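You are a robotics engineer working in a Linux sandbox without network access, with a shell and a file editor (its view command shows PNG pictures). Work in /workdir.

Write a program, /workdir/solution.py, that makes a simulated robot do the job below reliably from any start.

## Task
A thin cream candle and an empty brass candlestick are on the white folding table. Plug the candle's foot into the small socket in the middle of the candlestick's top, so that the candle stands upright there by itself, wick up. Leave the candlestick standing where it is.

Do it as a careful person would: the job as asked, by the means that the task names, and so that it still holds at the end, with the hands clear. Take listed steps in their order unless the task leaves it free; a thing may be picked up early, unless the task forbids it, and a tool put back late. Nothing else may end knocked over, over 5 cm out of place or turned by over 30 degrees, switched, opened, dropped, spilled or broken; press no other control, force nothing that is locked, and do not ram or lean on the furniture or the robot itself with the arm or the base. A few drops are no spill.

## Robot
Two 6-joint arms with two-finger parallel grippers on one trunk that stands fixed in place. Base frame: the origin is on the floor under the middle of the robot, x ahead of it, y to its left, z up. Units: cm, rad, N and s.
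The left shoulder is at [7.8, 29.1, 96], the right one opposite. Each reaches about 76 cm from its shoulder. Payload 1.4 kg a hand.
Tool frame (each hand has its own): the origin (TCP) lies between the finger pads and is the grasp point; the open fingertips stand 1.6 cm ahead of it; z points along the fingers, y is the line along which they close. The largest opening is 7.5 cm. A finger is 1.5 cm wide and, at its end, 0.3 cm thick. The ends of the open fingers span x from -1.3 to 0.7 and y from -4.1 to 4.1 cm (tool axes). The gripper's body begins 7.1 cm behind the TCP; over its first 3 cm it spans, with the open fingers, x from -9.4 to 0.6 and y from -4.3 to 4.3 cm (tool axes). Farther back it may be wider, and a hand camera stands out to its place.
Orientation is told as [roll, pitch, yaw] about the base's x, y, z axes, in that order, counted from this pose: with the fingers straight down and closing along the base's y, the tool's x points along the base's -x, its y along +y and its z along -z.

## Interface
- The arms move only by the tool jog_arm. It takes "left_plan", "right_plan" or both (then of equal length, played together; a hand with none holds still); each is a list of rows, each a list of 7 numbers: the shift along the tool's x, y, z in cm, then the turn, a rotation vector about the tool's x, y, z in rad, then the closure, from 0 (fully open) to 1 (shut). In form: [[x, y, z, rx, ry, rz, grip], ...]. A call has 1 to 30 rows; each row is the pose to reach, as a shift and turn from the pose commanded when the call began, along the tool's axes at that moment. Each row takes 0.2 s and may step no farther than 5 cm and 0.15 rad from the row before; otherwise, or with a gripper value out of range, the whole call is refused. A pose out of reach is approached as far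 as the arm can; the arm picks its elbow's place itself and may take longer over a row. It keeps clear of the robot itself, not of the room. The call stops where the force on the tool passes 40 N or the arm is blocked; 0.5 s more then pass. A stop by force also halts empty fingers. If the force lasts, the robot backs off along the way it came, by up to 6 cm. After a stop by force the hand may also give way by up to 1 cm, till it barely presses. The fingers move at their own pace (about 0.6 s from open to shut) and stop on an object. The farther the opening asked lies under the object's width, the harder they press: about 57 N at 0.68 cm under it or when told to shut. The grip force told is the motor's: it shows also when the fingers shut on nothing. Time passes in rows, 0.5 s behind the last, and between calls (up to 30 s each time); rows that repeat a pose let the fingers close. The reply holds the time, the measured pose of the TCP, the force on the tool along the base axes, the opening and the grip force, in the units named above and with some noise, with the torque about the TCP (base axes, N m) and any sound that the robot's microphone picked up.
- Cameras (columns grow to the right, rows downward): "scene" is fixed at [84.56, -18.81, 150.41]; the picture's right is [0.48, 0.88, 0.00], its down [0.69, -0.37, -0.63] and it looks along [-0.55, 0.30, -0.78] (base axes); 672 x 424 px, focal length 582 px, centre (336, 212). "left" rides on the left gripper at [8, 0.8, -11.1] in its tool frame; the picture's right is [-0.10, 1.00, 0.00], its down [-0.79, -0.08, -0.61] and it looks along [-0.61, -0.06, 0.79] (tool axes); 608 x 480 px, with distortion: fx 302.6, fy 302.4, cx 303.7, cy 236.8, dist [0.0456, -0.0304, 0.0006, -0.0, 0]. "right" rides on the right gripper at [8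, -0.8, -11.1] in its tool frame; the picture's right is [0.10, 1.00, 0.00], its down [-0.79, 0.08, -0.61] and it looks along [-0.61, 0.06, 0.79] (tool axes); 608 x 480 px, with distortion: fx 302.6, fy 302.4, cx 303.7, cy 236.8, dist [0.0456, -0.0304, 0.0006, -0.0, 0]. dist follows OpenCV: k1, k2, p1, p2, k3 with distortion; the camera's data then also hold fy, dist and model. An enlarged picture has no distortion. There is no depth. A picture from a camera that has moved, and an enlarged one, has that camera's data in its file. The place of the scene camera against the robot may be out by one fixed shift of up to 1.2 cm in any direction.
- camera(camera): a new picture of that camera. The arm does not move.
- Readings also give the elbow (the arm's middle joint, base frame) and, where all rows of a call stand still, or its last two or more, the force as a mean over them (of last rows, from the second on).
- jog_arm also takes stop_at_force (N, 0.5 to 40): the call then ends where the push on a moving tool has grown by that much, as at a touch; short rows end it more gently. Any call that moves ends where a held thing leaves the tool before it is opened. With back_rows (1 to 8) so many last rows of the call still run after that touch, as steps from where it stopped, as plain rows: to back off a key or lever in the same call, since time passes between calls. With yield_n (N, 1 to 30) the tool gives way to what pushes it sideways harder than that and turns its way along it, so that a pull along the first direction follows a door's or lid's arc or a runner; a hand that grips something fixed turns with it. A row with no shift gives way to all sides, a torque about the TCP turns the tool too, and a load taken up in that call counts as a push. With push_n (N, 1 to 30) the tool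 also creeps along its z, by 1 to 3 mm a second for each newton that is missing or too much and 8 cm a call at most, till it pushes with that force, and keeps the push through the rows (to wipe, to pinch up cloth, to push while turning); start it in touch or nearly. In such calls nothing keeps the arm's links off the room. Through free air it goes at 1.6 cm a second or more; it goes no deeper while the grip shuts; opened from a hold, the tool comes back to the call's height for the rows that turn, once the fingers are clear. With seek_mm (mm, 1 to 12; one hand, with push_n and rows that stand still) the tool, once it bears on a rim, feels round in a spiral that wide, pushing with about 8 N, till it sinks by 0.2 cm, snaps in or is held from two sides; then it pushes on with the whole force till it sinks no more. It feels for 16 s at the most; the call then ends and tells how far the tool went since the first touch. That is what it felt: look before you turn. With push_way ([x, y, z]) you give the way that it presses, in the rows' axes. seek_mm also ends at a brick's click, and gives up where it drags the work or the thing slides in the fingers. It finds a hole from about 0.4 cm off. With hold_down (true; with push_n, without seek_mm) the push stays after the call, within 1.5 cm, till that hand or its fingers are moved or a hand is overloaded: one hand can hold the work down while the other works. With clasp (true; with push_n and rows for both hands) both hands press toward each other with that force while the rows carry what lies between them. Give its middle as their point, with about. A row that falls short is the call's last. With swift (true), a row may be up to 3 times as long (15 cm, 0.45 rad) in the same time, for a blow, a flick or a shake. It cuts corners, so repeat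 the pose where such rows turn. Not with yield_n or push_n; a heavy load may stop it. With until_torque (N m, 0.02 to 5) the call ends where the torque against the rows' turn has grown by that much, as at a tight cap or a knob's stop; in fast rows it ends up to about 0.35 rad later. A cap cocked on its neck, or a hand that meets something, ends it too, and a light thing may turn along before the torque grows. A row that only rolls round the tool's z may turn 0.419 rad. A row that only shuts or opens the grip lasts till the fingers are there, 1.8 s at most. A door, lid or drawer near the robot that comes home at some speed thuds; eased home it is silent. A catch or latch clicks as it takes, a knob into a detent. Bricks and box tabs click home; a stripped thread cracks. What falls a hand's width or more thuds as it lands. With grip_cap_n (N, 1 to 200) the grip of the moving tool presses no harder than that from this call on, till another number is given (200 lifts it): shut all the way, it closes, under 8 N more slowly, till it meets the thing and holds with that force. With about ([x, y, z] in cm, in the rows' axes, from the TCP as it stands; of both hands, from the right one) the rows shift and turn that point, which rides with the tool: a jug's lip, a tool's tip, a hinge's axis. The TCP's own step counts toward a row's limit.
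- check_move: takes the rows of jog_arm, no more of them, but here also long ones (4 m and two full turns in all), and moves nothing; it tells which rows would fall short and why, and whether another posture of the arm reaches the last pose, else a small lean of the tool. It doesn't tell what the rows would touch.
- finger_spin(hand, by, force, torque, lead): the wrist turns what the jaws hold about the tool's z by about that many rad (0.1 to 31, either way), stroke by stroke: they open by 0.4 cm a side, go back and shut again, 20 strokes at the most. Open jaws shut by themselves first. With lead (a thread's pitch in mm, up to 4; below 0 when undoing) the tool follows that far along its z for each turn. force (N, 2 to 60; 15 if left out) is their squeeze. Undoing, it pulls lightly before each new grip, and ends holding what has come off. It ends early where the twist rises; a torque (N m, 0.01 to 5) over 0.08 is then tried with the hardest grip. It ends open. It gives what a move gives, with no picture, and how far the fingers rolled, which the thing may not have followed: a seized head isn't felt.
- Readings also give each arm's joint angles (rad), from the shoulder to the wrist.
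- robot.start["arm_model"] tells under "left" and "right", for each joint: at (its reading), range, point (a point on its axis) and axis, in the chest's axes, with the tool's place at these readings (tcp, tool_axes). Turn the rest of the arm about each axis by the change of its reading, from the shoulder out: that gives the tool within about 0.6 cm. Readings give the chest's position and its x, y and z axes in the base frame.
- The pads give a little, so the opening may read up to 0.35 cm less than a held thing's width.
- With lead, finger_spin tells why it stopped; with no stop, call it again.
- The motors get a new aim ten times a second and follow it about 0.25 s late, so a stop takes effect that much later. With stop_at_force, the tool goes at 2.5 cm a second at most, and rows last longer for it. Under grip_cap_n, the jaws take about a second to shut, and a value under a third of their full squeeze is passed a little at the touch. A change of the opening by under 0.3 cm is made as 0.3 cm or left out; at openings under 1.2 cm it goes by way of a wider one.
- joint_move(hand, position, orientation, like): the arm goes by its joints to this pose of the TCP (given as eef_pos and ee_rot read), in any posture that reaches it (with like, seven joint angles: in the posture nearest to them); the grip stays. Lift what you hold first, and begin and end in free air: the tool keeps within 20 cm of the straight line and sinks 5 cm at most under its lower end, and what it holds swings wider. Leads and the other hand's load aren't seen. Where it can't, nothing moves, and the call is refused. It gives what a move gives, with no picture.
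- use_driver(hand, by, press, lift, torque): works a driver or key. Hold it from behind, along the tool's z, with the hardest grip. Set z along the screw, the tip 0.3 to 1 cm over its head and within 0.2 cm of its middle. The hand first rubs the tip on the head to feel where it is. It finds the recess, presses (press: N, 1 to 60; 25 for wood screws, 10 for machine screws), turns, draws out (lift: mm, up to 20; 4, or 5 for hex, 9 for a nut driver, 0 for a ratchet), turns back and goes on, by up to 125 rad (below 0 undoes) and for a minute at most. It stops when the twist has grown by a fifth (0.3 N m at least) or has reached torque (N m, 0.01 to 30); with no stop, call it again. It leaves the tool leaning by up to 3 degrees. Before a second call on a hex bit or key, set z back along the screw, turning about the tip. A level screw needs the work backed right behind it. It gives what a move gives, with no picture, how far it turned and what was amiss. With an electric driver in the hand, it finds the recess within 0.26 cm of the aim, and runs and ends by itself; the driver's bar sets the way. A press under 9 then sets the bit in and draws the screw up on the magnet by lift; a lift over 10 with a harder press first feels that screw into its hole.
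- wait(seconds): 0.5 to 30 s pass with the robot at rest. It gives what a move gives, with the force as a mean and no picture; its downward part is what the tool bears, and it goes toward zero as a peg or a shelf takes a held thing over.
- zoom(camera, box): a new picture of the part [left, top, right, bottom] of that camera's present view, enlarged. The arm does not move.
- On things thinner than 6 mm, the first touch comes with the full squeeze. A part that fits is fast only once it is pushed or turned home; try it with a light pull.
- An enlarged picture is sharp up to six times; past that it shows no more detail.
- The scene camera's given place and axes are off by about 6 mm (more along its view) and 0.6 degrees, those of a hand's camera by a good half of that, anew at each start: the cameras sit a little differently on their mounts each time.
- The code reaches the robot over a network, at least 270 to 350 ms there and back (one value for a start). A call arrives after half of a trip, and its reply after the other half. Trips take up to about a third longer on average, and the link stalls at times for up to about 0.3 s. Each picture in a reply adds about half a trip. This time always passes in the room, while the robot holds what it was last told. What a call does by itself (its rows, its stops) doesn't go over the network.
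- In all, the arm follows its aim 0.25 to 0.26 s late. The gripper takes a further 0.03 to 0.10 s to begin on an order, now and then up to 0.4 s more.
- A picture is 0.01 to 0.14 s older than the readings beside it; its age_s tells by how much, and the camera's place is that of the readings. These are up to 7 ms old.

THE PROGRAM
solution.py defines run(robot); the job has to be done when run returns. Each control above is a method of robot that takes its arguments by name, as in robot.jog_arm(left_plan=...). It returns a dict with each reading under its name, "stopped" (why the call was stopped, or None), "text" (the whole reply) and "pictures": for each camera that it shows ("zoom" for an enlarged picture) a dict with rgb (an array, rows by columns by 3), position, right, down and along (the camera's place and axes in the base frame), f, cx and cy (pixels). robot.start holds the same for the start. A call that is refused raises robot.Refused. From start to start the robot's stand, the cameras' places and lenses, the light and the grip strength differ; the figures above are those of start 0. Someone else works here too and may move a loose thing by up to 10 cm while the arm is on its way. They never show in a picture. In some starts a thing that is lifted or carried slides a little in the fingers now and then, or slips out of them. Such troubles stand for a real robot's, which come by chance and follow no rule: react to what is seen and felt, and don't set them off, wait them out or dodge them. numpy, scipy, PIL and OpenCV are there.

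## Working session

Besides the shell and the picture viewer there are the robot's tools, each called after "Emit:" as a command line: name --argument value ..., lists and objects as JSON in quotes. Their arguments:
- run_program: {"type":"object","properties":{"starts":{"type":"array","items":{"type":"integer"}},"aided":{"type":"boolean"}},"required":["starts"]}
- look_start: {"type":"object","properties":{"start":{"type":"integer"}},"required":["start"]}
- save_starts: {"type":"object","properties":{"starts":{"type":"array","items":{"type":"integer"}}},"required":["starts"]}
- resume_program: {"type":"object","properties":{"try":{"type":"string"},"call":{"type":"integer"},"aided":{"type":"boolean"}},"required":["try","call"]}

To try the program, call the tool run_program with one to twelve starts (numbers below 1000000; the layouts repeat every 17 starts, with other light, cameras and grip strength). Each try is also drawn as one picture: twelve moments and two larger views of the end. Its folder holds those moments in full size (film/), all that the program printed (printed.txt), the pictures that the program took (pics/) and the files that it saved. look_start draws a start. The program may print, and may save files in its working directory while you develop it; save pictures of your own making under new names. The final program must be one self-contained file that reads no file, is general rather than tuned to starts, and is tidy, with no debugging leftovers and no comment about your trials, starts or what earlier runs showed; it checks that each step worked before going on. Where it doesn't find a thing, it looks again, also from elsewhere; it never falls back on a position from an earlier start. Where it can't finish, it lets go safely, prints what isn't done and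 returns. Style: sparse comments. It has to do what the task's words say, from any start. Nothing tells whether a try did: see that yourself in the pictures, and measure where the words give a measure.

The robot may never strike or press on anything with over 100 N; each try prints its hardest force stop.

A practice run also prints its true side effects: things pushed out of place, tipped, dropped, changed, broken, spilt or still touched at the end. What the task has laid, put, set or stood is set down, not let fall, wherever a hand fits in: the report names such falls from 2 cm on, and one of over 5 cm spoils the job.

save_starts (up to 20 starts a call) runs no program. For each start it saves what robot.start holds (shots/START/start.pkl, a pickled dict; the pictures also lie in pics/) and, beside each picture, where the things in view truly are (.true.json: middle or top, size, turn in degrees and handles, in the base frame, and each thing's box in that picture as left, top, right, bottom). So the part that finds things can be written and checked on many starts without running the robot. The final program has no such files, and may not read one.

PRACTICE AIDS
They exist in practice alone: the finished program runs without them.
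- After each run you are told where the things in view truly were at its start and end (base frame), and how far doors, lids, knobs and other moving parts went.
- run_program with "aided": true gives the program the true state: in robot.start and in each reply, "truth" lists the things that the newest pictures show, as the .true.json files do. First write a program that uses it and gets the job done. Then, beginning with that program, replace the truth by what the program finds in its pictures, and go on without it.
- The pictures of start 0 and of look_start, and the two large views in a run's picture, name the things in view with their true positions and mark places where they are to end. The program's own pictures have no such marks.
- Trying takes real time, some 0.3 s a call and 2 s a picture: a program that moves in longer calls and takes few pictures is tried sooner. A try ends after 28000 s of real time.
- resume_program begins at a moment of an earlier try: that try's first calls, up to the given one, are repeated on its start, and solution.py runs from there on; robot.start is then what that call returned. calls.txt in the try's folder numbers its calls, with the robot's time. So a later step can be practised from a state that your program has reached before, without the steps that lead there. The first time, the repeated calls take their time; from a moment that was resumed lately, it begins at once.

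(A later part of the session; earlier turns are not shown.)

Emit:
run_program --starts '[0]' --aided true

```text
start 0: the program ran to its end; ended at 95 s after 60 calls; force stops 0; side effects: none; picture: runs/007_start0/film.png
truly, at the start (base frame, cm): wax candle middle [55.0, -5.8, 77.0], turned 0.0 degrees; brass candlestick middle [62.0, 8.0, 83.3], turned 0.0 degrees
truly, at the end (base frame, cm): wax candle middle [62.0, 8.0, 93.3], turned 109.0 degrees; brass candlestick middle [62.0, 8.0, 83.3], turned 0.0 degrees
```

```bash
cd /workdir; ls; ls runs; cat runs/007_start0/trace.txt | cut -c1-220 | head -150
```

```text
dev
pics
runs
shots
solution.py
start0
002_start1
003_start0
003_start13
004_start0
004_start14
004_start7
005_start0
006_start0
007_start0
[2 0.0]       fit find stick scene s0.42 t0.73 cup0.90 [61.37  7.84 92.12] [ 0.09  0.12 57.3 ]
[3 0.0]       fit find stick scene s0.45 t0.75 cup0.90 [61.56  7.61 92.6 ] [ 0.24 -0.27 57.29]
[4 0.0]       fit find stick scene s0.42 t0.75 cup1.00 [61.37  7.84 92.13] [ 0.06  0.12 57.3 ]
[5 0.0]       fit find candle scene s1.00 t0.98 low1.00 e0.8/1.0 [ 54.49 -10.52  78.46] [-0.97 57.27 -1.58]
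[8 8.6]       fit find stick right s0.88 t0.89 cup1.00 [61.34  8.02 88.39] [ 2.06  3.09 57.18]
[8 8.6] survey [61.9   8.86 90.7 ] ([54.05 -0.9  77.  ] [ 0.02 -1.    0.  ] True)
[8 8.6] grasp True right 5.67
[11 17.7]       fit sight candle right s1.00 t1.00 low1.00 e1.0/1.0 [53.99 -1.29 76.4 ] [  3.02 -57.21   0.87]
[12 17.7] wick 1
[12 17.7] pick 8.00 (5.67 4.30 0.12 0.07 1) [53.99 -1.29 76.4 ] [ 0.05 -1.    0.02] 0.91
[16 24.7]       fit sight candle right s1.00 t0.99 low1.00 e0.8/1.0 [54.16 -1.08 76.65] [  3.17 -57.21   0.43]
[16 24.7] pick 2.60 (7.65 4.30 0.12 0.07 1) [54.16 -1.08 76.65] [ 0.06 -1.    0.01] 0.40
[19 28.8]       fit sight candle right s1.00 t0.98 low1.00 e1.0/1.0 [54.2  -1.11 76.6 ] [  3.15 -57.21   0.61]
[19 28.8] pick 0.70 (7.65 4.30 0.12 0.07 1) [54.2  -1.11 76.6 ] [ 0.05 -1.    0.01] 0.09
[23 37.6]       fit hold candle right s0.72 t0.73 low0.95 e1.0/1.0 [53.73 -1.26 79.81] [  3.04 -57.2    1.45]
[23 37.6] held ([ 4.25 -0.29  1.49] [-0.99 -0.   -0.13]) depth 0.92 1.87
[25 42.7]       fit locate stick left s0.84 t0.86 cup0.93 [62.53  8.17 90.56] [ 0.59 -2.08 57.26]
[28 51.9]       fit hold candle right s0.52 t0.64 low0.62 e1.0/1.0 [57.26  4.74 93.34] [ 1.17  0.99 57.28]
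[28 51.9] held ([ 4.26 -0.3   1.44] [-0.99 -0.   -0.13]) depth 0.90 1.87
[30 55.2]       fit hold candle right s0.64 t0.60 low0.95 e1.0/0.0 [62.38  8.2  94.05] [-0.09  0.13 57.3 ]
[30 55.2] held ([ 4.26 -0.3   1.45] [-0.99 -0.   -0.13]) depth 0.89 1.87
[31 55.2]       fit side stick left s0.92 t0.85 cup0.86 [62.18  8.47 90.67] [ 0.03 -1.62 57.27]
[31 55.2]       fit side candle left s0.69 t0.76 low1.00 e0.9/0.0 [61.42  9.25 94.89] [-2.77 -2.38 57.18]
[31 55.2]    sighting [-0.75  0.9   4.2 ] [-2.8  -0.77] [ 0.69 -0.7  -0.17] 32.08
[31 55.2] measure [-0.75  0.9   4.2 ] [-2.8  -0.77] (0.00 1.10)
[35 62.2]       fit hold candle right s0.62 t0.60 low0.95 e1.0/0.0 [63.07  7.41 91.22] [ 2.49  0.96 57.23]
[35 62.2] held ([ 4.26 -0.3   1.46] [-0.99 -0.   -0.13]) depth 0.88 1.87
[36 62.2]       fit side stick left s0.95 t0.87 cup0.86 [62.19  8.44 90.65] [-0.23 -1.33 57.28]
[36 62.2]       fit side candle left s0.56 t0.76 low1.00 e1.0/0.0 [62.34  8.34 92.02] [ 0.12 -1.56 57.27]
[36 62.2]       fit own stick right s1.00 t0.97 cup1.00 [62.74  7.32 89.9 ] [ 0.15  3.2  57.21]
[36 62.2]    sighting [ 0.15 -0.07  1.37] [ 0.34 -0.24] [ 0.69 -0.7  -0.18] 32.13
[36 62.2]    sighting [0.33 0.02 1.33] [ 2.34 -2.24] [0.8  0.6  0.05] 12.72
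[36 62.2] measure [ 0.18 -0.1   1.34] [ 2.31 -2.22] (0.55 0.05)
[40 68.5]       fit hold candle right s0.62 t0.61 low1.00 e0.5/0.0 [62.74  7.36 90.25] [-0.68  2.6  57.23]
[40 68.5] held ([ 4.04 -0.29  1.46] [-0.99 -0.   -0.16]) depth 0.80 1.87
[41 68.5]       fit side stick left s0.93 t0.82 cup1.00 [62.13  8.45 90.66] [-0.63 -0.97 57.28]
[41 68.5]       fit side candle left s0.32 t0.79 low0.80 e0.8/0.9 [62.02  8.2  90.81] [ 2.01 -2.41 57.21]
[41 68.5]       fit own stick right s0.82 t0.85 cup1.00 [62.77  7.38 89.93] [ 0.2   3.27 57.2 ]
[41 68.5]    sighting [-0.11 -0.25  0.16] [ 2.64 -1.45] [ 0.69 -0.7  -0.19] 32.11
[41 68.5]    sighting [-0.03 -0.04  0.32] [-0.87 -0.67] [0.79 0.59 0.14] 13.20
[41 68.5] measure [-0.21 -0.16  0.25] [0.71 0.48] (2.12 0.03)
[45 74.8]       fit hold candle right s0.67 t0.53 low0.95 e0.9/0.0 [62.93  7.39 90.32] [ 0.08  3.51 57.19]
[45 74.8] held ([ 4.26 -0.29  1.45] [-0.99 -0.   -0.13]) depth 0.90 1.87
[46 74.8]       fit side stick left s0.93 t0.86 cup0.93 [62.13  8.46 90.66] [-0.85 -0.77 57.28]
[46 74.8]       fit side candle left s0.32 t0.79 low0.95 e0.8/0.9 [62.28  8.25 91.07] [ 0.63 -2.17 57.25]
[46 74.8]       fit own stick right s0.95 t0.83 cup1.00 [62.82  7.28 89.92] [ 1.    3.92 57.15]
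[46 74.8]    sighting [ 0.16 -0.2   0.41] [ 1.48 -1.4 ] [ 0.69 -0.7  -0.19] 32.11
[46 74.8]    sighting [0.11 0.08 0.41] [-0.91 -0.41] [0.79 0.59 0.16] 12.92
[46 74.8] measure [-0.01 -0.01  0.41] [-0.1   0.18] (1.39 0.04)
[47 78.5] push 0.50 [ 0.05  0.06 -0.65] [0.3 0.7 2.1] [ 0.    0.01  0.01 -0.02 -0.    0.  ]
[48 78.5]    truth (((62.00 8.00 94.90) 0 (90.10 99.70)) ((62.00 8.00 83.30) 0 (76.00 90.70)))
[49 81.3] push 1.30 [ 0.09  0.07 -1.42] [-0.1 -0.3  1. ] [ 0.    0.01  0.01 -0.02 -0.   -0.01]
[50 81.3]    truth (((62.00 8.00 94.10) 0 (89.40 98.90)) ((62.00 8.00 83.30) 0 (76.00 90.70)))
[51 84.0] push 2.10 [-0.01  0.   -2.24] [0.1 0.5 1.6] [ 0.    0.01  0.01 -0.02 -0.   -0.01]
[52 84.0]    truth (((61.90 8.00 93.30) 0 (88.50 98.10)) ((62.00 8.00 83.40) 0 (76.00 90.70)))
[53 86.2] push 2.50 [-0.01  0.21 -2.27] [3.2 3.  1.7] [-0.    0.02  0.01 -0.01 -0.   -0.01]
[54 86.2]    truth (((62.00 8.00 93.30) 1 (88.50 98.10)) ((62.00 8.00 83.30) 0 (76.00 90.70)))
[55 88.4] push 2.50 [ 0.15  0.02 -2.31] [-3.9 -1.9  1.2] [-0.    0.02 -0.    0.   -0.01 -0.  ]
[56 88.4]    truth (((62.00 8.00 93.30) 1 (88.50 98.10)) ((62.00 8.00 83.40) 0 (76.00 90.70)))
[58 90.8]    truth (((62.00 8.00 93.30) 0 (88.50 98.00)) ((62.00 8.00 83.30) 0 (76.00 90.70)))
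[60 94.4]    truth (((62.00 8.00 93.30) 0 (88.50 98.00)) ((62.00 8.00 83.30) 0 (76.00 90.70)))
```

```bash
cd /workdir/dev; wc -l *.py; cat act.py
```

```text
   716 act.py
    70 cal1.py
    59 cal2.py
    58 dbg.py
    52 e1.py
    16 e2.py
    76 e3.py
    45 ecommon.py
    17 fits.py
    90 kin.py
    16 lag.py
    19 logw.py
   314 see.py
  1182 sol.py
    16 t_kin.py
    32 t_reach.py
    17 t_see.py
    27 t_see2.py
    21 util.py
    65 vis0.py
  2908 total
import itertools
from see import *

DEG = np.pi / 180
OPEN_WIDTH = 7.5
# Friction lets a joint rest this far (rad) behind its command, at the least.
JOINT_LAG = np.array([3, 11, 7, 7, 6, 5]) * 1e-3
HOLD_HEIGHT = 4.3
HAND_SPHERES = np.array(
    [(8, 0, -11.1, 2.6), (3.5, 0, -12.5, 1.5), (-4.4, 0, -13, 3.6), (-4.4, 0, -18.5, 4.0)]
    + [(x, y, -8.6, 2.0) for x in (-7.6, -4.4, -1.2) for y in (-3.6, 0, 3.6)]
    + [(x, y, z, 1.4) for x, z in ((-0.7, -4.8), (-4.2, -4.8), (-1.2, -2.2)) for y in (-2.6, 2.6)])
TIP_SPHERES = np.array([(-0.3, y, 0.6, 1.0) for y in (-2.2, 2.2)])


class Setback(Exception):
    """A step didn't work out; the job is taken up again from what is seen then."""


class Arm:
    def __init__(self, robot, name):
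        self.robot, self.name = robot, name
        start = robot.start
        self.kin = Kinematics(start["arm_model"][name], np.array(start["chest position"]))
        self.read(start)
        self.lens = Lens(start["pictures"][name])
        self.mount = self.axes.T @ (self.lens.pos - self.pos), self.axes.T @ self.lens.axes
        self.aim, self.lead = self.q.copy(), np.zeros(6)
        self.width = self.opening
        self.held = None

    def read(self, reply):
        self.pos = np.array(reply[self.name + "_eef_pos"], float)
        self.axes = Rotation.from_euler("xyz", reply[self.name + "_ee_rot"]).as_matrix() @ TOOL_DOWN
        self.q = self.kin.inverse(self.pos, self.axes)[0]
        self.opening = reply[self.name + "_opening"]
        self.force = np.array(reply[self.name + "_force"], float)

    def read_camera(self, lens):
        self.axes = lens.axes @ self.mount[1].T
        self.pos = lens.pos - self.axes @ self.mount[0]
        self.q = self.kin.inverse(self.pos, self.axes)[0]

    def camera_lens(self):
        self.lens.pos, self.lens.axes = self.pos + self.axes @ self.mount[0], self.axes @ self.mount[1]
        return self.lens

    def to_tool(self, foot, axis):
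        return self.axes.T @ (foot - self.pos), self.axes.T @ axis

    def candle(self):
        return self.pos + self.axes @ self.held[0], self.axes @ self.held[1]

    def grips_candle(self):
        return self.width == 0 and 1.5 < self.opening < 2.4

    def joints(self, pos, axes):
        q, spare, room = self.kin.inverse(pos, axes)
        if spare < 0.25 or room < -0.12:
            raise Setback(f"the {self.name} arm doesn't reach")
        return np.clip(q, self.kin.range[:, 0] + 0.02, self.kin.range[:, 1] - 0.02)

    def spheres(self, q):
        """Rough body of the arm: hand first, then fingertips and load, then the links."""
        pos, axes = self.kin.forward(q)
        local = [HAND_SPHERES, TIP_SPHERES]
        if self.held is not None:
            local.append([(*(self.held[0] + self.held[1] * h), RADIUS) for h in np.linspace(1, LENGTH - 1, 4)])
        local = np.vstack(local)
        elbow, wrist = self.kin.link_ends(q)
        links = [(*(elbow + (wrist - elbow) * t), 4.5) for t in (0, 0.33, 0.67, 1)]
        return np.vstack([np.column_stack([pos + local[:, :3] @ axes.T, local[:, 3]]), links])

    def play(self, path, widths=None, **options):
        """One row for each posture, each joint commanded ahead by the lag of its friction."""
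        widths = np.broadcast_to(self.width if widths is None else widths, len(path))
        centre = self.aim - self.q - self.lead
        if np.abs(path[-1] - self.q).max() > 0.3:
            centre = np.clip(centre, -0.004, 0.004)
        aims, last, lead = [], self.q.copy(), self.lead
        for q in path:
            moves = np.abs(q - last) > 1e-3
            lead = np.where(moves, np.sign(q - last) * JOINT_LAG, lead)
            last = np.where(moves, q, last)
            aims.append(np.clip(q + centre + lead, self.kin.range[:, 0] + 0.005, self.kin.range[:, 1] - 0.005))
            aims[-1][2] = max(aims[-1][2], self.kin.zero[2] + 0.12)
        for first in range(0, len(aims), 24):
            pos, axes = self.kin.forward(self.aim)
            rows = []
            for aim, width in zip(aims[first:first + 24], widths[first:]):
                p, r = self.kin.forward(aim)
                rows.append([float(v) for v in (*(axes.T @ (p - pos)), *rotvec(axes.T @ r), np.clip(1 - width / OPEN_WIDTH, 0, 1))])
            reply = self.robot.jog_arm(**{self.name + "_plan": rows}, **options)
            self.read(reply)
            self.aim, self.width = aim, width
            self.lead = np.clip(self.aim - self.q - centre, -JOINT_LAG, JOINT_LAG)
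            cut_short = reply["stopped"] or any("out of reach" in key for key in reply)
            if cut_short:
                self.aim, self.lead = self.q.copy(), np.zeros(6)
                trace(self.name, "cut short", reply["stopped"], [v for k, v in reply.items() if "out of reach" in k])
            if self.held is not None and width == 0 and self.opening < 1.5:
                self.held = None
                raise Setback("the candle slipped out of the fingers")
            if cut_short:
                return False
        return True

    def steps(self, corners, stride):
        """Postures along a joint path, at most `stride` cm apart and eased at both ends."""
        fine = np.vstack([np.linspace(a, b, 12, endpoint=False) for a, b in zip(corners, corners[1:])] + [corners[-1]])
        poses = [self.kin.forward(q) for q in fine]
        cost = [max(np.linalg.norm(b[0] - a[0]) / stride, np.linalg.norm(rotvec(a[1].T @ b[1])) / 0.085) + 1e-9
                for a, b in zip(poses, poses[1:])]
        run = np.concatenate([[0], np.cumsum(cost)])
        pace = np.minimum(1, 0.4 * np.minimum(np.arange(1, 400), np.arange(399, 0, -1)))
        count = int(np.ceil(run[-1])) + 2
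        pace = np.minimum(pace[:count], pace[:count][::-1])
        marks = np.cumsum(pace) / pace.sum() * run[-1]
        return np.column_stack([np.interp(marks, run, column) for column in fine.T])

    def glide(self, pos, axes=None, width=None, stride=1.5, **options):
        """Straight move of the tool."""
        axes = self.axes if axes is None else axes
        turn = rotvec(axes @ self.axes.T)
        count = int(np.linalg.norm(pos - self.pos) / 2) + 1
        corners = [self.joints(self.pos + (pos - self.pos) * t, rot(turn * t) @ self.axes) for t in np.linspace(0, 1, count + 1)[1:]]
        return self.play(self.steps([self.q] + corners, stride), width, **options)

    def settle(self, pos, axes, within, **options):
        for _ in range(3):
            arrived = self.glide(pos, axes, **options)
            if not arrived or np.linalg.norm(self.pos - pos) < within:
                break
        return arrived

    def set_width(self, width):
        self.play([self.q] * 3, width)


def grasp_axes(axis, lean, roll, toward):
    """Tool axes for a lying candle: x toward its foot (or its wick), leaning along it and rolled about it."""
    ahead = -axis * toward
    side = unit(np.cross(ahead, UP))
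    down = np.cross(ahead, side) * np.cos(roll) + side * np.sin(roll)
    z = down * np.cos(lean) + ahead * np.sin(lean)
    x = ahead * np.cos(lean) - down * np.sin(lean)
    return np.column_stack([x, np.cross(z, x), z])


def pitched_axes(heading, pitch):
    out = np.array([np.cos(heading), np.sin(heading), 0.0])
    z, x = out * np.cos(pitch) - UP * np.sin(pitch), -UP * np.cos(pitch) - out * np.sin(pitch)
    return np.column_stack([x, np.cross(z, x), z])


def grasp_point(centre, axes, width):
    """The TCP at which the lower fingertip meets the table, with the candle's axis between the fingers."""
    corners = np.array([(x, y * (width / 2 + 0.3), 1.6) for x in (-1.1, 0.5) for y in (-1, 1)]) @ axes.T
    return centre - axes[:, 2] * (RADIUS + corners[:, 2].min()) / axes[2, 2]


def heading_to(arm, point):
    return np.arctan2(point[1] - arm.kin.base[1], point[0] - arm.kin.base[0])


def upright_pose(held, foot, heading):
    """Tool pose that stands the held candle upright with its foot at the given point."""
    level = pitched_axes(heading, 0.0)
    axes = turn_onto(level @ held[1], UP) @ level
    return foot - axes @ held[0], axes


def fuse(sightings):
    """Foot offset from the rim and tilt of the candle from several cameras, each sure only across its line of sight."""
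    weights, tilt_weights = [], []
    for offset, axis, sight, distance in sightings:
        across = 0.015 + 0.0004 * distance + 0.015 * np.linalg.norm(offset)
        weights.append(np.linalg.inv(across ** 2 * np.eye(3) + (0.15 + 0.03 * distance) ** 2 * np.outer(sight, sight)))
        level = unit(sight[:2])
        tilt_weights.append(np.linalg.inv((0.5 * DEG) ** 2 * np.eye(2) + (5 * DEG) ** 2 * np.outer(level, level)))
    offset = np.linalg.solve(sum(weights), sum(w @ s[0] for w, s in zip(weights, sightings)))
    tilt = np.linalg.solve(sum(tilt_weights), sum(w @ s[1][:2] for w, s in zip(tilt_weights, sightings)))
    misfit = max(np.sqrt((s[0] - offset) @ w @ (s[0] - offset)) for w, s in zip(weights, sightings))
    doubt = np.sqrt(np.linalg.eigvalsh(np.linalg.inv(sum(weights))[:2, :2])[-1])
    return offset, unit([*tilt, np.sqrt(max(1 - tilt @ tilt, 0.01))]), misfit, doubt


class Job:
    def __init__(self, robot):
        self.robot = robot
        self.arms = {name: Arm(robot, name) for name in ("right", "left")}
        self.scene = Lens(robot.start["pictures"]["scene"])
        self.rim = None
        self.seen_rim = {}
        self.ground = table_grid(1.0, TABLE_Z)
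        self.table_votes = np.zeros(self.ground.shape[:2])
        self.short_arms = set()

    def other(self, arm):
        return self.arms["left" if arm.name == "right" else "right"]

    # Looking

    def look(self, camera, centre=None, size=None):
        """A new picture, enlarged to about `size` cm round `centre` if these are given."""
        arm = self.arms.get(camera)
        lens = arm.camera_lens() if arm else self.scene
        zoom = 1 if centre is None else min(6, lens.size[1] / (size * lens.scale(centre)))
        if zoom < 1.15:
            picture = self.robot.camera(camera=camera)["pictures"][camera]
        else:
            half = lens.size / zoom / 2
            middle = np.clip(lens.project(centre), half, lens.size - half)
            box = [float(v) for v in (*np.maximum(middle - half, 0), *np.minimum(middle + half, lens.size))]
            picture = self.robot.zoom(camera=camera, box=box)["pictures"]["zoom"]
        view = View(picture)
        view.camera = camera
        if arm:
            arm.read_camera(view)
        return view

    def note_table(self, view):
        uv = view.project(self.ground)
        near = np.linalg.norm(self.ground - view.pos, axis=2) < (200 if view.camera == "scene" else 32)
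        self.table_votes += (sample(view.pale, uv) - 3 * sample(view.floor, uv)) * view.shows(uv) * near

    def stick_in(self, view):
        """Looks closely at each candidate for the candlestick and notes where it stands."""
        for top in stick_candidates(view):
            close = self.look(view.camera, top - UP * 7, 24)
            fit = fit_stick(close, top, reach=4, sizes=(0.86, 0.93, 1.0, 1.07, 1.15))
            show(fit, STICK, "find")
            if fit.share() > 0.5 and fit.tint() > 0.5 and fit.axis[2] > np.cos(12 * DEG):
                self.note_stick(fit)
                return fit
        return None

    def note_stick(self, fit):
        camera = fit.view.camera
        self.seen_rim[camera] = fit.origin, fit.axis
        height = TABLE_Z + STICK_HEIGHT
        if camera == "scene":
            ray = fit.origin - fit.view.pos
            self.rim = fit.origin + 0.5 * ray * (height - fit.origin[2]) / ray[2]
        else:
            pivot = self.arms[camera].pos
            self.rim = pivot + turn_onto(fit.axis, UP) @ (fit.origin - pivot)
        self.rim[2] = height

    def candle_in(self, view):
        """Looks closely at each candidate for the lying candle; gives its foot, its axis and whether the wick was told."""
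        for foot, axis in candle_candidates(view):
            close = self.look(view.camera, foot + axis * LENGTH / 2, 15)
            fit = fit_candle(close, [(foot, axis)], 2.0, 0.17, (0.85, 0.92, 1.0, 1.08, 1.17), 0.05)
            show(fit, CANDLE, "find")
            if is_candle(fit):
                ray = fit.origin + fit.axis * LENGTH / 2 - close.pos
                centre = close.pos + ray * (0.5 + 0.5 * (TABLE_Z + RADIUS - close.pos[2]) / ray[2])
                centre[2] = TABLE_Z + RADIUS
                sign = wick_sign(fit)
                axis = unit(fit.axis * (1, 1, 0)) * (sign or 1)
                return centre - axis * LENGTH / 2, axis, sign != 0
        return None

    def views(self):
        """Pictures of the table: from the scene camera, then from the hands at one place after another."""
        view = self.look("scene")
        self.note_table(view)
        yield view
        for swing, out in ((0, 30), (-20, 34), (20, 34), (0, 42), (-40, 34), (40, 34)):
            for arm in self.arms.values():
                if arm.held is None:
                    self.park(self.other(arm))
                    heading = heading_to(arm, (60, 0)) + swing * DEG * np.sign(-arm.kin.base[1])
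                    place = arm.kin.base + out * np.array([np.cos(heading), np.sin(heading), 0])
                    try:
                        self.travel(arm, np.array([*place[:2], TABLE_Z + 29]), pitched_axes(heading, 57 * DEG), OPEN_WIDTH)
                    except Setback:
                        continue
                    yield self.look(arm.name)
            view = self.look("scene")
            self.note_table(view)
            yield view

    def survey(self):
        stick = candle = None
        for count, view in enumerate(self.views()):
            stick = stick or self.stick_in(view)
            if not (candle and candle[2]):
                candle = self.candle_in(view) or candle
            if stick and candle and (candle[2] or count >= 2):
                break
        if not (stick and candle):
            raise LookupError("can't find the " + ("candle on the table" if stick else "candlestick standing on the table"))
        trace("survey", self.rim, candle)
        return candle

    # Moving

    def clearance(self, arm, q, others=None):
        """Least gap (cm) of the arm to the table, the candlestick and the other arm."""
        body = arm.spheres(q)
        hand = body[:len(HAND_SPHERES)]
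        gaps = [(hand[:, 2] - hand[:, 3]).min() - TABLE_Z, (body[:, 2] - body[:, 3]).min() - TABLE_Z + 3]
        if self.rim is not None:
            aside = np.linalg.norm(body[:, :2] - self.rim[:2], axis=1)
            for radius, top in ((1.8, self.rim[2]), (3.6, TABLE_Z + 1.5)):
< truncated lines 329-434 >
...) > 0.35:
            raise Setback("the candle isn't where it was")
        return fit

    def pick(self, arm, foot, axis, final):
        self.park(self.other(arm))
        grasp = self.best_grasp(arm, foot, axis, final)
        back, wick_told, wide = 8.0, False, 4.0
        for _ in range(12):
            if not np.isfinite(grasp[0]):
                raise Setback("no grasp from here")
            height, lean, roll, toward = grasp[1:]
            axes = grasp_axes(axis, lean, roll, toward)
            touch = grasp_point(foot + axis * height, axes, wide)
            if back > 5:
                self.travel(arm, touch - axes[:, 2] * back, axes, OPEN_WIDTH)
            elif not arm.settle(touch - axes[:, 2] * back, axes, 0.3, width=wide):
                raise Setback("the hand was stopped above the candle")
            fit = self.sight_candle(arm, foot, axis)
            shift = np.linalg.norm(fit.origin - foot) + 5 * np.linalg.norm(fit.axis - axis)
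            foot, axis = fit.origin, fit.axis
            if back > 5 and not wick_told:
                close = self.look(arm.name, foot + axis * LENGTH / 2, 12.5)
                sign = wick_sign(Fit(close, CANDLE, foot, axis))
                trace("wick", sign)
                wick_told = sign != 0
                if sign < 0:
                    foot, axis, shift = foot + axis * LENGTH, -axis, np.inf
            trace("pick", back, grasp, foot, axis, shift)
            if shift > (4 if back > 5 else 1.5):
                if back < 5:
                    arm.glide(arm.pos - arm.axes[:, 2] * (8 - back))
                back, wick_told = 8.0, wick_told and np.isinf(shift)
                grasp = self.best_grasp(arm, foot, axis, final, 0.8)
            elif back > 5:
                back = 2.6
                grasp = self.best_grasp(arm, foot, axis, final, 0.8)
                if np.isfinite(grasp[0]) and grasp[4] != toward:
                    back = 8.0
            elif back > 1:
                back = 0.7
            elif abs(arm.to_tool(foot + axis * height, axis)[0][1]) < 0.45:
                break
        else:
            raise Setback("the hand doesn't come to rest over the candle")
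        axes = grasp_axes(axis, lean, roll, toward)
        widths = np.array([wide, wide, 3.4, 2.9, 2.5, 2.2, 2.0])
        points = [grasp_point(foot + axis * height, axes, w) - UP * 0.45 for w in widths]
        points[0] = (arm.pos + points[0]) / 2
        path = [arm.joints(p, axes) for p in points]
        arm.play(np.repeat(path, 2, axis=0), np.repeat(widths, 2))
        arm.set_width(0)
        if not arm.grips_candle():
            raise Setback("the fingers missed the candle")
        foot, axis = arm.to_tool(foot, axis)
        arm.held = foot * (1, 0, 1), unit(axis * (1, 0, 1))
        arm.glide(arm.pos + UP * 3.5 - arm.axes[:, 2])
        self.check_hold(arm)

    def check_hold(self, arm, view=None):
        """Measures how the candle sits in the fingers."""
        view = view or self.look(arm.name)
        foot, axis = arm.candle()
        fit = fit_candle(view, [(foot, axis)], 0.8, 0.04, (0.97, 1.0, 1.03))
        if not is_held_candle(fit):
            pads = foot + axis * ((arm.pos - foot) @ axis)
            turns = [rot(arm.axes[:, 1] * a * DEG) for a in (0, -10, 10, -20, 20, -32, 32)]
            fit = fit_candle(view, [(pads + r @ (foot - pads), r @ axis) for r in turns], 3.0, 0.07, (0.9, 0.95, 1.0, 1.05))
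        show(fit, CANDLE, "hold")
        if not is_held_candle(fit):
            arm.set_width(0)
            raise Setback("can't see the candle in the fingers")
        arm.held = arm.to_tool(fit.origin, fit.axis)
        trace("held", arm.held, "depth", arm.held[0][2] - arm.held[1][2] * arm.held[0][0] / arm.held[1][0], arm.opening)
        return fit

    def free_spots(self):
        """Table points well inside its edges and off the candlestick."""
        inside = cv2.distanceTransform((blur(self.table_votes, 1) > -0.3).astype(np.uint8), cv2.DIST_L2, 3)
        known = blur(self.table_votes > 0.4, 2.5)
        away = np.linalg.norm(self.ground[..., :2] - self.rim[:2], axis=2)
        good = (inside > 5.5) & (known > 0.8) & (away > 9)
        good[1::2] = good[:, 1::2] = False
        return self.ground[good] + UP * RADIUS, inside[good]

    def lay_down(self, arm):
        """Lays the held candle where a hand can take it to the socket, or else as near to that as this hand can."""
        held = arm.held
        here = arm.pos + arm.axes @ (held[0] + held[1] * LENGTH / 2)
        level = turn_onto(held[1], np.array([np.sign(held[1][0]), 0, 0]))
        options = []
        spots, room = self.free_spots()
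        for centre, edge in zip(spots, room):
            if np.linalg.norm((centre - here)[:2]) > 24:
                continue
            for angle in np.arange(0, 360, 20) * DEG:
                axis = np.array([np.cos(angle), np.sin(angle), 0])
                if edge < 5.5 + 3 * abs(axis[0]):
                    continue
                for roll in (0, -12, 12, -22, 22, -30, 30):
                    axes = grasp_axes(axis, 0, roll * DEG, -np.sign(held[1][0])) @ level
                    pos = centre - axes @ (held[0] + held[1] * LENGTH / 2)
                    strain, q = self.strain(arm, pos, axes, 1.5)
                    if np.isfinite(strain):
                        cost = 0.5 * strain + 0.008 * roll ** 2 + 0.3 * np.linalg.norm((centre - here)[:2]) + 1.5 * max(0, 10 - edge)
                        options.append((cost + self.regrasp_cost(centre, axis), q, pos, axes))
                        break
        options.sort(key=lambda o: o[0])
        choice = next((o for o in options if self.clearance(arm, o[1]) > 2.2), None)
        if choice is None:
            raise Setback("no place to lay the candle")
        _, _, pos, axes = choice
        trace("lay", choice[0], pos, axes @ held[1])
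        self.park(self.other(arm))
        self.travel(arm, pos + UP * 3.5 - axes[:, 2], axes)
        self.put_on_table(arm, pos, axes)

    def regrasp_cost(self, centre, axis):
        """Rough cost of the final grasp for a candle lying there."""
        best = 100.0
        for arm in self.arms.values():
            base = self.socket_strain(arm, (np.array([HOLD_HEIGHT, 0, 0.9]), np.array([-1.0, 0, 0])))
            for roll in (0, -10, 10, -18, 18, -26, 26) if np.isfinite(base) else ():
                axes = grasp_axes(axis, 0, roll * DEG, 1)
                strain = self.strain(arm, centre - axes[:, 2], axes, 2.0)[0]
                best = min(best, base + strain + 0.3 * abs(roll) + 0.015 * roll ** 2)
        return best

    def put_on_table(self, arm, pos, axes):
        arm.glide(pos + UP * 1.0, axes)
        for _ in range(6):
            before = arm.pos[2]
            arm.glide(np.array([*pos[:2], before - 0.7]), axes, stride=0.4)
            trace("lower", before - arm.pos[2], arm.pos[2] - pos[2])
            if before - arm.pos[2] < 0.2:
                break
        arm.held = None
        rise = abs(axes[2, 1]) / 2
        widths = np.array([2.0, 2.3, 2.6, 2.9, 3.2, 3.2])
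        arm.play([arm.joints(arm.pos + UP * rise * (w - 2), arm.axes) for w in widths], widths)
        arm.glide(arm.pos - arm.axes[:, 2] * 7, stride=1.0)

    # Plugging in

    def watch_from_aside(self, arm):
        """Sets the free hand's camera on the candlestick, across the line of sight of the carrying hand."""
        eye = self.other(arm)
        heading = heading_to(arm, self.rim)
        plugged = arm.spheres(arm.joints(*upright_pose(arm.held, self.rim, heading)))
        others = np.vstack([plugged, arm.spheres(arm.q)])
        options = []
        for swing, distance in itertools.product((-24, -12, 0, 12, 24), (31, 35, 39, 44)):
            angle = heading_to(eye, self.rim) + swing * DEG
            axes = pitched_axes(angle, 38 * DEG) @ rot([0, 0, 0])
            place = self.rim + UP * 6 - distance * np.array([np.cos(angle), np.sin(angle), 0])
            pos = place - axes @ eye.mount[0]
            strain, q = self.strain(eye, pos, axes, 1.0)
            if np.isfinite(strain) and self.clearance(eye, q, others) > 3:
                options.append((strain + 0.5 * distance + 0.1 * abs(swing) - 40 * abs(np.sin(angle - heading)), swing, distance, pos, axes))
        if not options:
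            raise Setback("no place to watch the candlestick from")
        self.travel(eye, *min(options, key=lambda o: o[0])[3:], OPEN_WIDTH)
        self.locate_stick(eye)

    def locate_stick(self, eye):
        close = self.look(eye.name, self.rim - UP * 6, 26)
        fit = fit_stick(close, self.rim, reach=5, sizes=(0.86, 0.93, 1.0, 1.07, 1.15))
        show(fit, STICK, "locate")
        if fit.share() > 0.6 and fit.tint() > 0.6 and fit.axis[2] > np.cos(12 * DEG):
            self.note_stick(fit)
        elif not (self.stick_in(self.look(eye.name)) or self.stick_in(self.look("scene"))):
            raise Setback("the candlestick isn't where it was")

    def sighting(self, camera, offset, axis, reach):
        """The candle against the candlestick in a camera that stands still, or None where it can't be told."""
        if camera not in self.seen_rim:
            return None
        rim, up = self.seen_rim[camera]
        view = self.look(camera, rim + UP * 1.0, 13 if camera == "scene" else 19)
        stick = fit_stick(view, rim, up, 1.0, 0.035, (1.0,), 0.03)
        show(stick, STICK, "side")
        if stick.share() < 0.4 or stick.tint() < 0.5:
            return None
        self.seen_rim[camera] = stick.origin, stick.axis
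        askew = turn_onto(UP, stick.axis)
        candle = fit_candle(view, [(stick.origin + askew @ offset, askew @ axis)], reach, 0.12, (0.95, 1.0, 1.05))
        show(candle, CANDLE, "side")
        return relate(candle, stick, offset[2])

    def measure(self, arm, offset, axis, reach):
        """Where the candle's foot is against the middle of the rim, and the candle's axis, from all cameras."""
        foot = arm.candle()[0]
        view = self.look(arm.name, foot + UP * 1.5, 11)
        before = arm.candle()
        candle = self.check_hold(arm, view)
        offset, axis = offset + candle.origin - before[0], unit(axis + candle.axis - before[1])
        sightings = [self.sighting(camera, offset, axis, reach) for camera in (self.other(arm).name, "scene")]
        sightings = [s for s in sightings if s]
        if sightings:
            offset, axis = fuse(sightings)[:2]
        if offset[2] < 2.0:
            askew = turn_onto(axis, candle.axis)
            stick = fit_stick(view, candle.origin - askew @ offset, askew @ UP, max(1.0, reach), 0.05, (0.93, 1.0, 1.07), 0.04)
            show(stick, STICK, "own")
            if stick.share(-2.1) > 0.6 and stick.tint(-2.1) > 0.5:
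                sightings += [s for s in [relate(candle, stick, offset[2])] if s]
        for s in sightings:
            trace("   sighting", s[0], np.degrees(s[1][:2]), s[2], s[3])
        if not sightings:
            return None
        result = fuse(sightings)
        if result[2] > 3.5 and len(sightings) == 3:
            result = min((fuse(pair) for pair in itertools.combinations(sightings, 2)), key=lambda r: r[2])
        trace("measure", result[0], np.degrees(result[1][:2]), result[2:])
        return result

    def plug(self, arm):
        self.watch_from_aside(arm)
        if not np.isfinite(self.socket_strain(arm, arm.held)):
            raise Setback("this grasp doesn't reach the socket")
        heading = heading_to(arm, self.rim)
        pos, axes = upright_pose(arm.held, self.rim + UP * 3.2, heading)
        self.travel(arm, pos - 6 * np.array([np.cos(heading), np.sin(heading), 0]), axes)
        self.check_hold(arm)
        pos, axes = upright_pose(arm.held, self.rim + UP * 3.2, heading)
        arm.settle(pos, axes, 0.4)
        # The rim and the vertical as they lie in the carrying arm's own readings.
        rim, up, reach = self.rim.copy(), UP, 3.0
        for attempt in range(14):
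            foot, axis = arm.candle()
            result = self.measure(arm, foot - rim, turn_onto(up, UP) @ axis, reach)
            if result is None:
                raise Setback("can't see the candle over the socket")
            offset, axis, misfit, doubt = result
            foot, read_axis = arm.candle()
            rim, up, reach = foot - offset, turn_onto(axis, UP) @ read_axis, 1.0
            aside, tilt = np.linalg.norm(offset[:2]), np.arccos(axis[2])
            if offset[2] < 0.9 and aside < 0.09 and tilt < 2 * DEG and misfit < 4 and doubt < 0.12:
                if self.push_home(arm, rim, up):
                    return
                height = 1.2
                arm.glide(arm.pos + UP * (rim[2] + height - arm.candle()[0][2]))
            else:
                height = 1.2 if offset[2] > 2 or aside > 0.5 or tilt > 4 * DEG else 0.5
            arm.settle(*self.plug_pose(arm, rim + UP * height, up), 0.08, stride=0.6)
        raise Setback("can't line the candle up with the socket")

    def plug_pose(self, arm, foot, up):
        axes = turn_onto(arm.axes @ arm.held[1], up) @ arm.axes
        pos = foot - axes @ arm.held[0]
        if arm.kin.inverse(pos, axes)[1] < 0.4:
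            self.short_arms.add(arm.name)
        return pos, axes

    def push_home(self, arm, rim, up):
        for depth in (0.5, 1.3, 2.1, 2.5, 2.5):
            arm.glide(*self.plug_pose(arm, rim - UP * depth, up), stride=0.3)
            offset = arm.candle()[0] - rim
            trace("push", depth, offset, arm.force, arm.aim - arm.q)
            peek(self)
        return True

    def let_go(self, arm):
        arm.held = None
        arm.set_width(4.5)
        peek(self)
        arm.glide(arm.pos - unit(arm.axes[:, 2] * (1, 1, 0)) * 7 + UP * 0.5, stride=1.0)
        peek(self)

    def attempt(self):
        foot, axis, _ = self.survey()
        arm, final = self.choose_grasp(foot, axis)
        self.pick(arm, foot, axis, final)
        if not final:
            self.lay_down(arm)
            return False
        self.plug(arm)
        self.let_go(arm)
        return True


def is_candle(fit):
    ends = fit.share(high=1, part="end"), fit.share(low=LENGTH - 1, part="end")
    return fit.share() > 0.6 and fit.tint() > 0.5 and max(ends) > 0.5


def is_held_candle(fit):
    near_foot = fit.share(high=3) > 0.55 and fit.share(high=1, part="end") > 0.5 and fit.tint(high=3) > 0.4
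    near_wick = fit.share(low=LENGTH - 3) > 0.55 and fit.share(low=LENGTH - 1, part="end") > 0.5 and fit.tint(low=LENGTH - 3) > 0.4
    return near_foot or near_wick


def relate(candle, stick, height):
    if candle.share(high=3) < 0.55 or candle.share(high=1, part="end") < 0.4 or candle.tint(high=3) < 0.3:
        return None
    upright = turn_onto(stick.axis, UP)
    sight = stick.origin - stick.view.pos
    return upright @ (candle.origin - stick.origin), upright @ candle.axis, upright @ unit(sight), np.linalg.norm(sight)


def run(robot):
    robot = Logged(robot)
    job = Job(robot)
    job.attempt()
```

```bash
cd /workdir/dev; sed -n 322,440p act.py; cat dbg.py; cat build.sh
```

```text
            wanted = np.interp(np.linspace(0, 1, len(fine)), (0, 0.3, 0.7, 1), (ends[0], 3, 3, ends[1]))
            return min(self.clearance(arm, q, others) - w for q, w in zip(fine, wanted))

        def aside(q, back, rise):
            p, r = arm.kin.forward(q)
            q, spare, room = arm.kin.inverse(p + UP * rise - back * unit((p - arm.kin.base) * (1, 1, 0)), r)
            return [q] if spare > 0.5 and room > 0.02 else []

        shifts = ((0, 5), (5, 5), (8, 0), (3, 10), (10, 10), (15, 5), (8, 18), (16, 18))
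        routes = [[]] + [aside((arm.q + goal) / 2, *s) for s in shifts] + [aside(arm.q, *s) + aside(goal, *s) for s in shifts]
        best = None
        for route in routes:
            score = margin([arm.q, *route, goal])
            if best is None or score > best[0]:
                best = score, route
            if score >= 0:
                break
        if best[0] < -2:
            raise Setback(f"no clear way for the {arm.name} arm")
        if not arm.play(arm.steps([arm.q, *best[1], goal], 2.5), width):
            raise Setback(f"the {arm.name} arm was stopped on its way")

    def park(self, arm):
        """Takes an empty hand off the table, unless it is well away already."""
        reach = (arm.pos - arm.kin.base)[:2]
        inward = reach[1] * np.sign(-arm.kin.base[1])
        if arm.held is None and (np.linalg.norm(reach) > 37 or inward > 22):
            heading = 0.3 * heading_to(arm, (60, 0))
            place = arm.kin.base + 30 * np.array([np.cos(heading), np.sin(heading), 0])
            self.travel(arm, np.array([*place[:2], TABLE_Z + 27]), pitched_axes(heading, 60 * DEG))

    # Planning

    def strain(self, arm, pos, axes, spare_wanted):
        """How near the pose is to the arm's limits; infinite where it can't be taken."""
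        q, spare, room = arm.kin.inverse(pos, axes)
        if spare < spare_wanted or room < 0.0:
            return np.inf, q
        return 3 * max(0, spare_wanted + 2 - spare) + 40 * max(0, 0.15 - room), q

    def socket_strain(self, arm, held):
        if arm.name in self.short_arms:
            return np.inf
        heading = heading_to(arm, self.rim)
        return max(self.strain(arm, *upright_pose(held, self.rim + UP * h, heading), 1.5)[0] for h in (-2, 2))

    def best_grasp(self, arm, foot, axis, final, slack=0.0):
        """(cost, hold height, lean, roll, toward) of the best grasp; a final one also has to reach the socket."""
        options = []
        ways = [(HOLD_HEIGHT, 1)] if final else [(h, t) for h in (LENGTH / 2, 2.5, LENGTH - 2.5) for t in (1, -1)]
        for (height, toward), lean in itertools.product(ways, (-15, -7, 0, 7, 14) if final else (-35, -25, -12, 0, 12, 24)):
            held = (np.array([height, 0, 0.9]) @ rot([0, -lean * DEG, 0]).T, np.array([-1.0, 0, 0]) @ rot([0, -lean * DEG, 0]).T)
            base = 0.3 * abs(lean - 4) + (self.socket_strain(arm, held) if final else 3 * abs(height - LENGTH / 2))
            for roll in range(-36, 37, 4) if np.isfinite(base) else ():
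                axes = grasp_axes(axis, lean * DEG, roll * DEG, toward)
                strain, q = self.strain(arm, grasp_point(foot + axis * height, axes, 2.0), axes, 1.5 - slack)
                cost = base + strain + 0.3 * abs(roll) + 0.015 * roll ** 2 + 2 * max(0, abs(roll) - 28)
                if np.isfinite(cost):
                    options.append((cost, q, (height, lean * DEG, roll * DEG, toward)))
        best = (np.inf,)
        for cost, q, grasp in sorted(options, key=lambda o: o[0]):
            if cost >= best[0]:
                break
            gap = self.clearance(arm, q)
            if gap > 0.8 - slack:
                best = min(best, (cost + 5 * max(0, 2.8 - gap), *grasp))
        return best

    def choose_grasp(self, foot, axis):
        """The hand, and whether its grasp leads to the socket or only to a better place on the table."""
        for final, limit in ((True, 45), (False, np.inf)):
            cost, name = min((self.best_grasp(arm, foot, axis, final)[0], name) for name, arm in self.arms.items())
            trace("grasp", final, name, cost)
            if cost < limit:
                return self.arms[name], final
        raise LookupError("the candle lies where no hand can take it")

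    # Picking up and laying down

    def sight_candle(self, arm, foot, axis):
        view = self.look(arm.name)
        self.note_table(view)
        fit = fit_candle(view, [(foot, axis)], 2.5, 0.14)
        if not is_candle(fit):
            for foot, found in candle_candidates(view)[:2]:
                if found @ axis < 0:
                    foot, found = foot + found * LENGTH, -found
                fit = fit_candle(view, [(foot, found)], 2.0, 0.17, (0.85, 0.92, 1.0, 1.08, 1.17))
                if is_candle(fit):
                    break
        show(fit, CANDLE, "sight")
        if not is_candle(fit) or abs(fit.axis[2]) > 0.35:
            raise Setback("the candle isn't where it was")
        return fit

    def pick(self, arm, foot, axis, final):
        self.park(self.other(arm))
        grasp = self.best_grasp(arm, foot, axis, final)
        back, wick_told, wide = 8.0, False, 4.0
        for _ in range(12):
            if not np.isfinite(grasp[0]):
                raise Setback("no grasp from here")
            height, lean, roll, toward = grasp[1:]
            axes = grasp_axes(axis, lean, roll, toward)
            touch = grasp_point(foot + axis * height, axes, wide)
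            if back > 5:
                self.travel(arm, touch - axes[:, 2] * back, axes, OPEN_WIDTH)
            elif not arm.settle(touch - axes[:, 2] * back, axes, 0.3, width=wide):
                raise Setback("the hand was stopped above the candle")
            fit = self.sight_candle(arm, foot, axis)
            shift = np.linalg.norm(fit.origin - foot) + 5 * np.linalg.norm(fit.axis - axis)
            foot, axis = fit.origin, fit.axis
            if back > 5 and not wick_told:
                close = self.look(arm.name, foot + axis * LENGTH / 2, 12.5)
                sign = wick_sign(Fit(close, CANDLE, foot, axis))
                trace("wick", sign)
                wick_told = sign != 0
                if sign < 0:
                    foot, axis, shift = foot + axis * LENGTH, -axis, np.inf
import pickle
np.set_printoptions(precision=2, suppress=True, linewidth=200)
LOG = []


class Logged:
    def __init__(self, robot):
        self._r = robot
        self.start, self.Refused = robot.start, robot.Refused
        self.n, self.t, self.truth = 0, 0, None
        LOG.append(self)
        self._save("start", {}, robot.start)

    def _save(self, name, kw, reply):
        self.t = reply.get("t", self.t)
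        if reply.get("pictures"):
            self.truth = reply.get("truth")
        with open("log.pkl", "ab") as f:
            pickle.dump((name, kw, reply), f)

    def __getattr__(self, name):
        def call(**kw):
            reply = getattr(self._r, name)(**kw)
            self.n += 1
            self._save(name, kw, reply)
            return reply
        return call


def fmt(a):
    if isinstance(a, (float, np.floating)):
        return f"{a:.2f}"
    if isinstance(a, (tuple, list)):
        return "(" + " ".join(fmt(x) for x in a) + ")"
    return str(a)


def trace(*args):
    with open("trace.txt", "a") as f:
        print(f"[{LOG[0].n} {LOG[0].t}]" if LOG else "", *[fmt(a) for a in args], file=f)


def show(fit, profile, label):
    name = "stick" if profile is STICK else "candle"
    text = f"{label} {name} {fit.view.camera} s{fit.share():.2f} t{fit.tint():.2f}"
    if profile is CANDLE:
        text += f" low{fit.share(high=3):.2f} e{fit.share(high=1, part='end'):.1f}/{fit.share(low=8.5, part='end'):.1f}"
    else:
        text += f" cup{fit.share(-2.1):.2f}"
    trace("      fit", text, fit.origin, np.degrees(fit.axis))
    with open("fits.pkl", "ab") as f:
        pickle.dump((LOG[0].n, text, fit.view.project(outline(profile, fit.origin, fit.axis, fit.view.pos, 0.2)[0])), f)


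def peek(job):
    if "truth" in job.robot.start:
        job.look("scene", job.rim + UP * 2, 14)
        trace("   truth", [(t["centre"], t["tilt"], t["foot_top_z"]) for t in LOG[0].truth])
#!/bin/bash
cd /workdir/dev
( echo "import itertools"; echo; echo "import cv2"; cat kin.py; echo; echo; grep -v '^import cv2\|^from kin' see.py; echo; grep -v '^import itertools\|^from see' act.py; echo; echo; cat dbg.py; [ -n "$1" ] && cat $1 ) > ../solution.py
cp ../solution.py sol.py; python3 -c "import sol"
```

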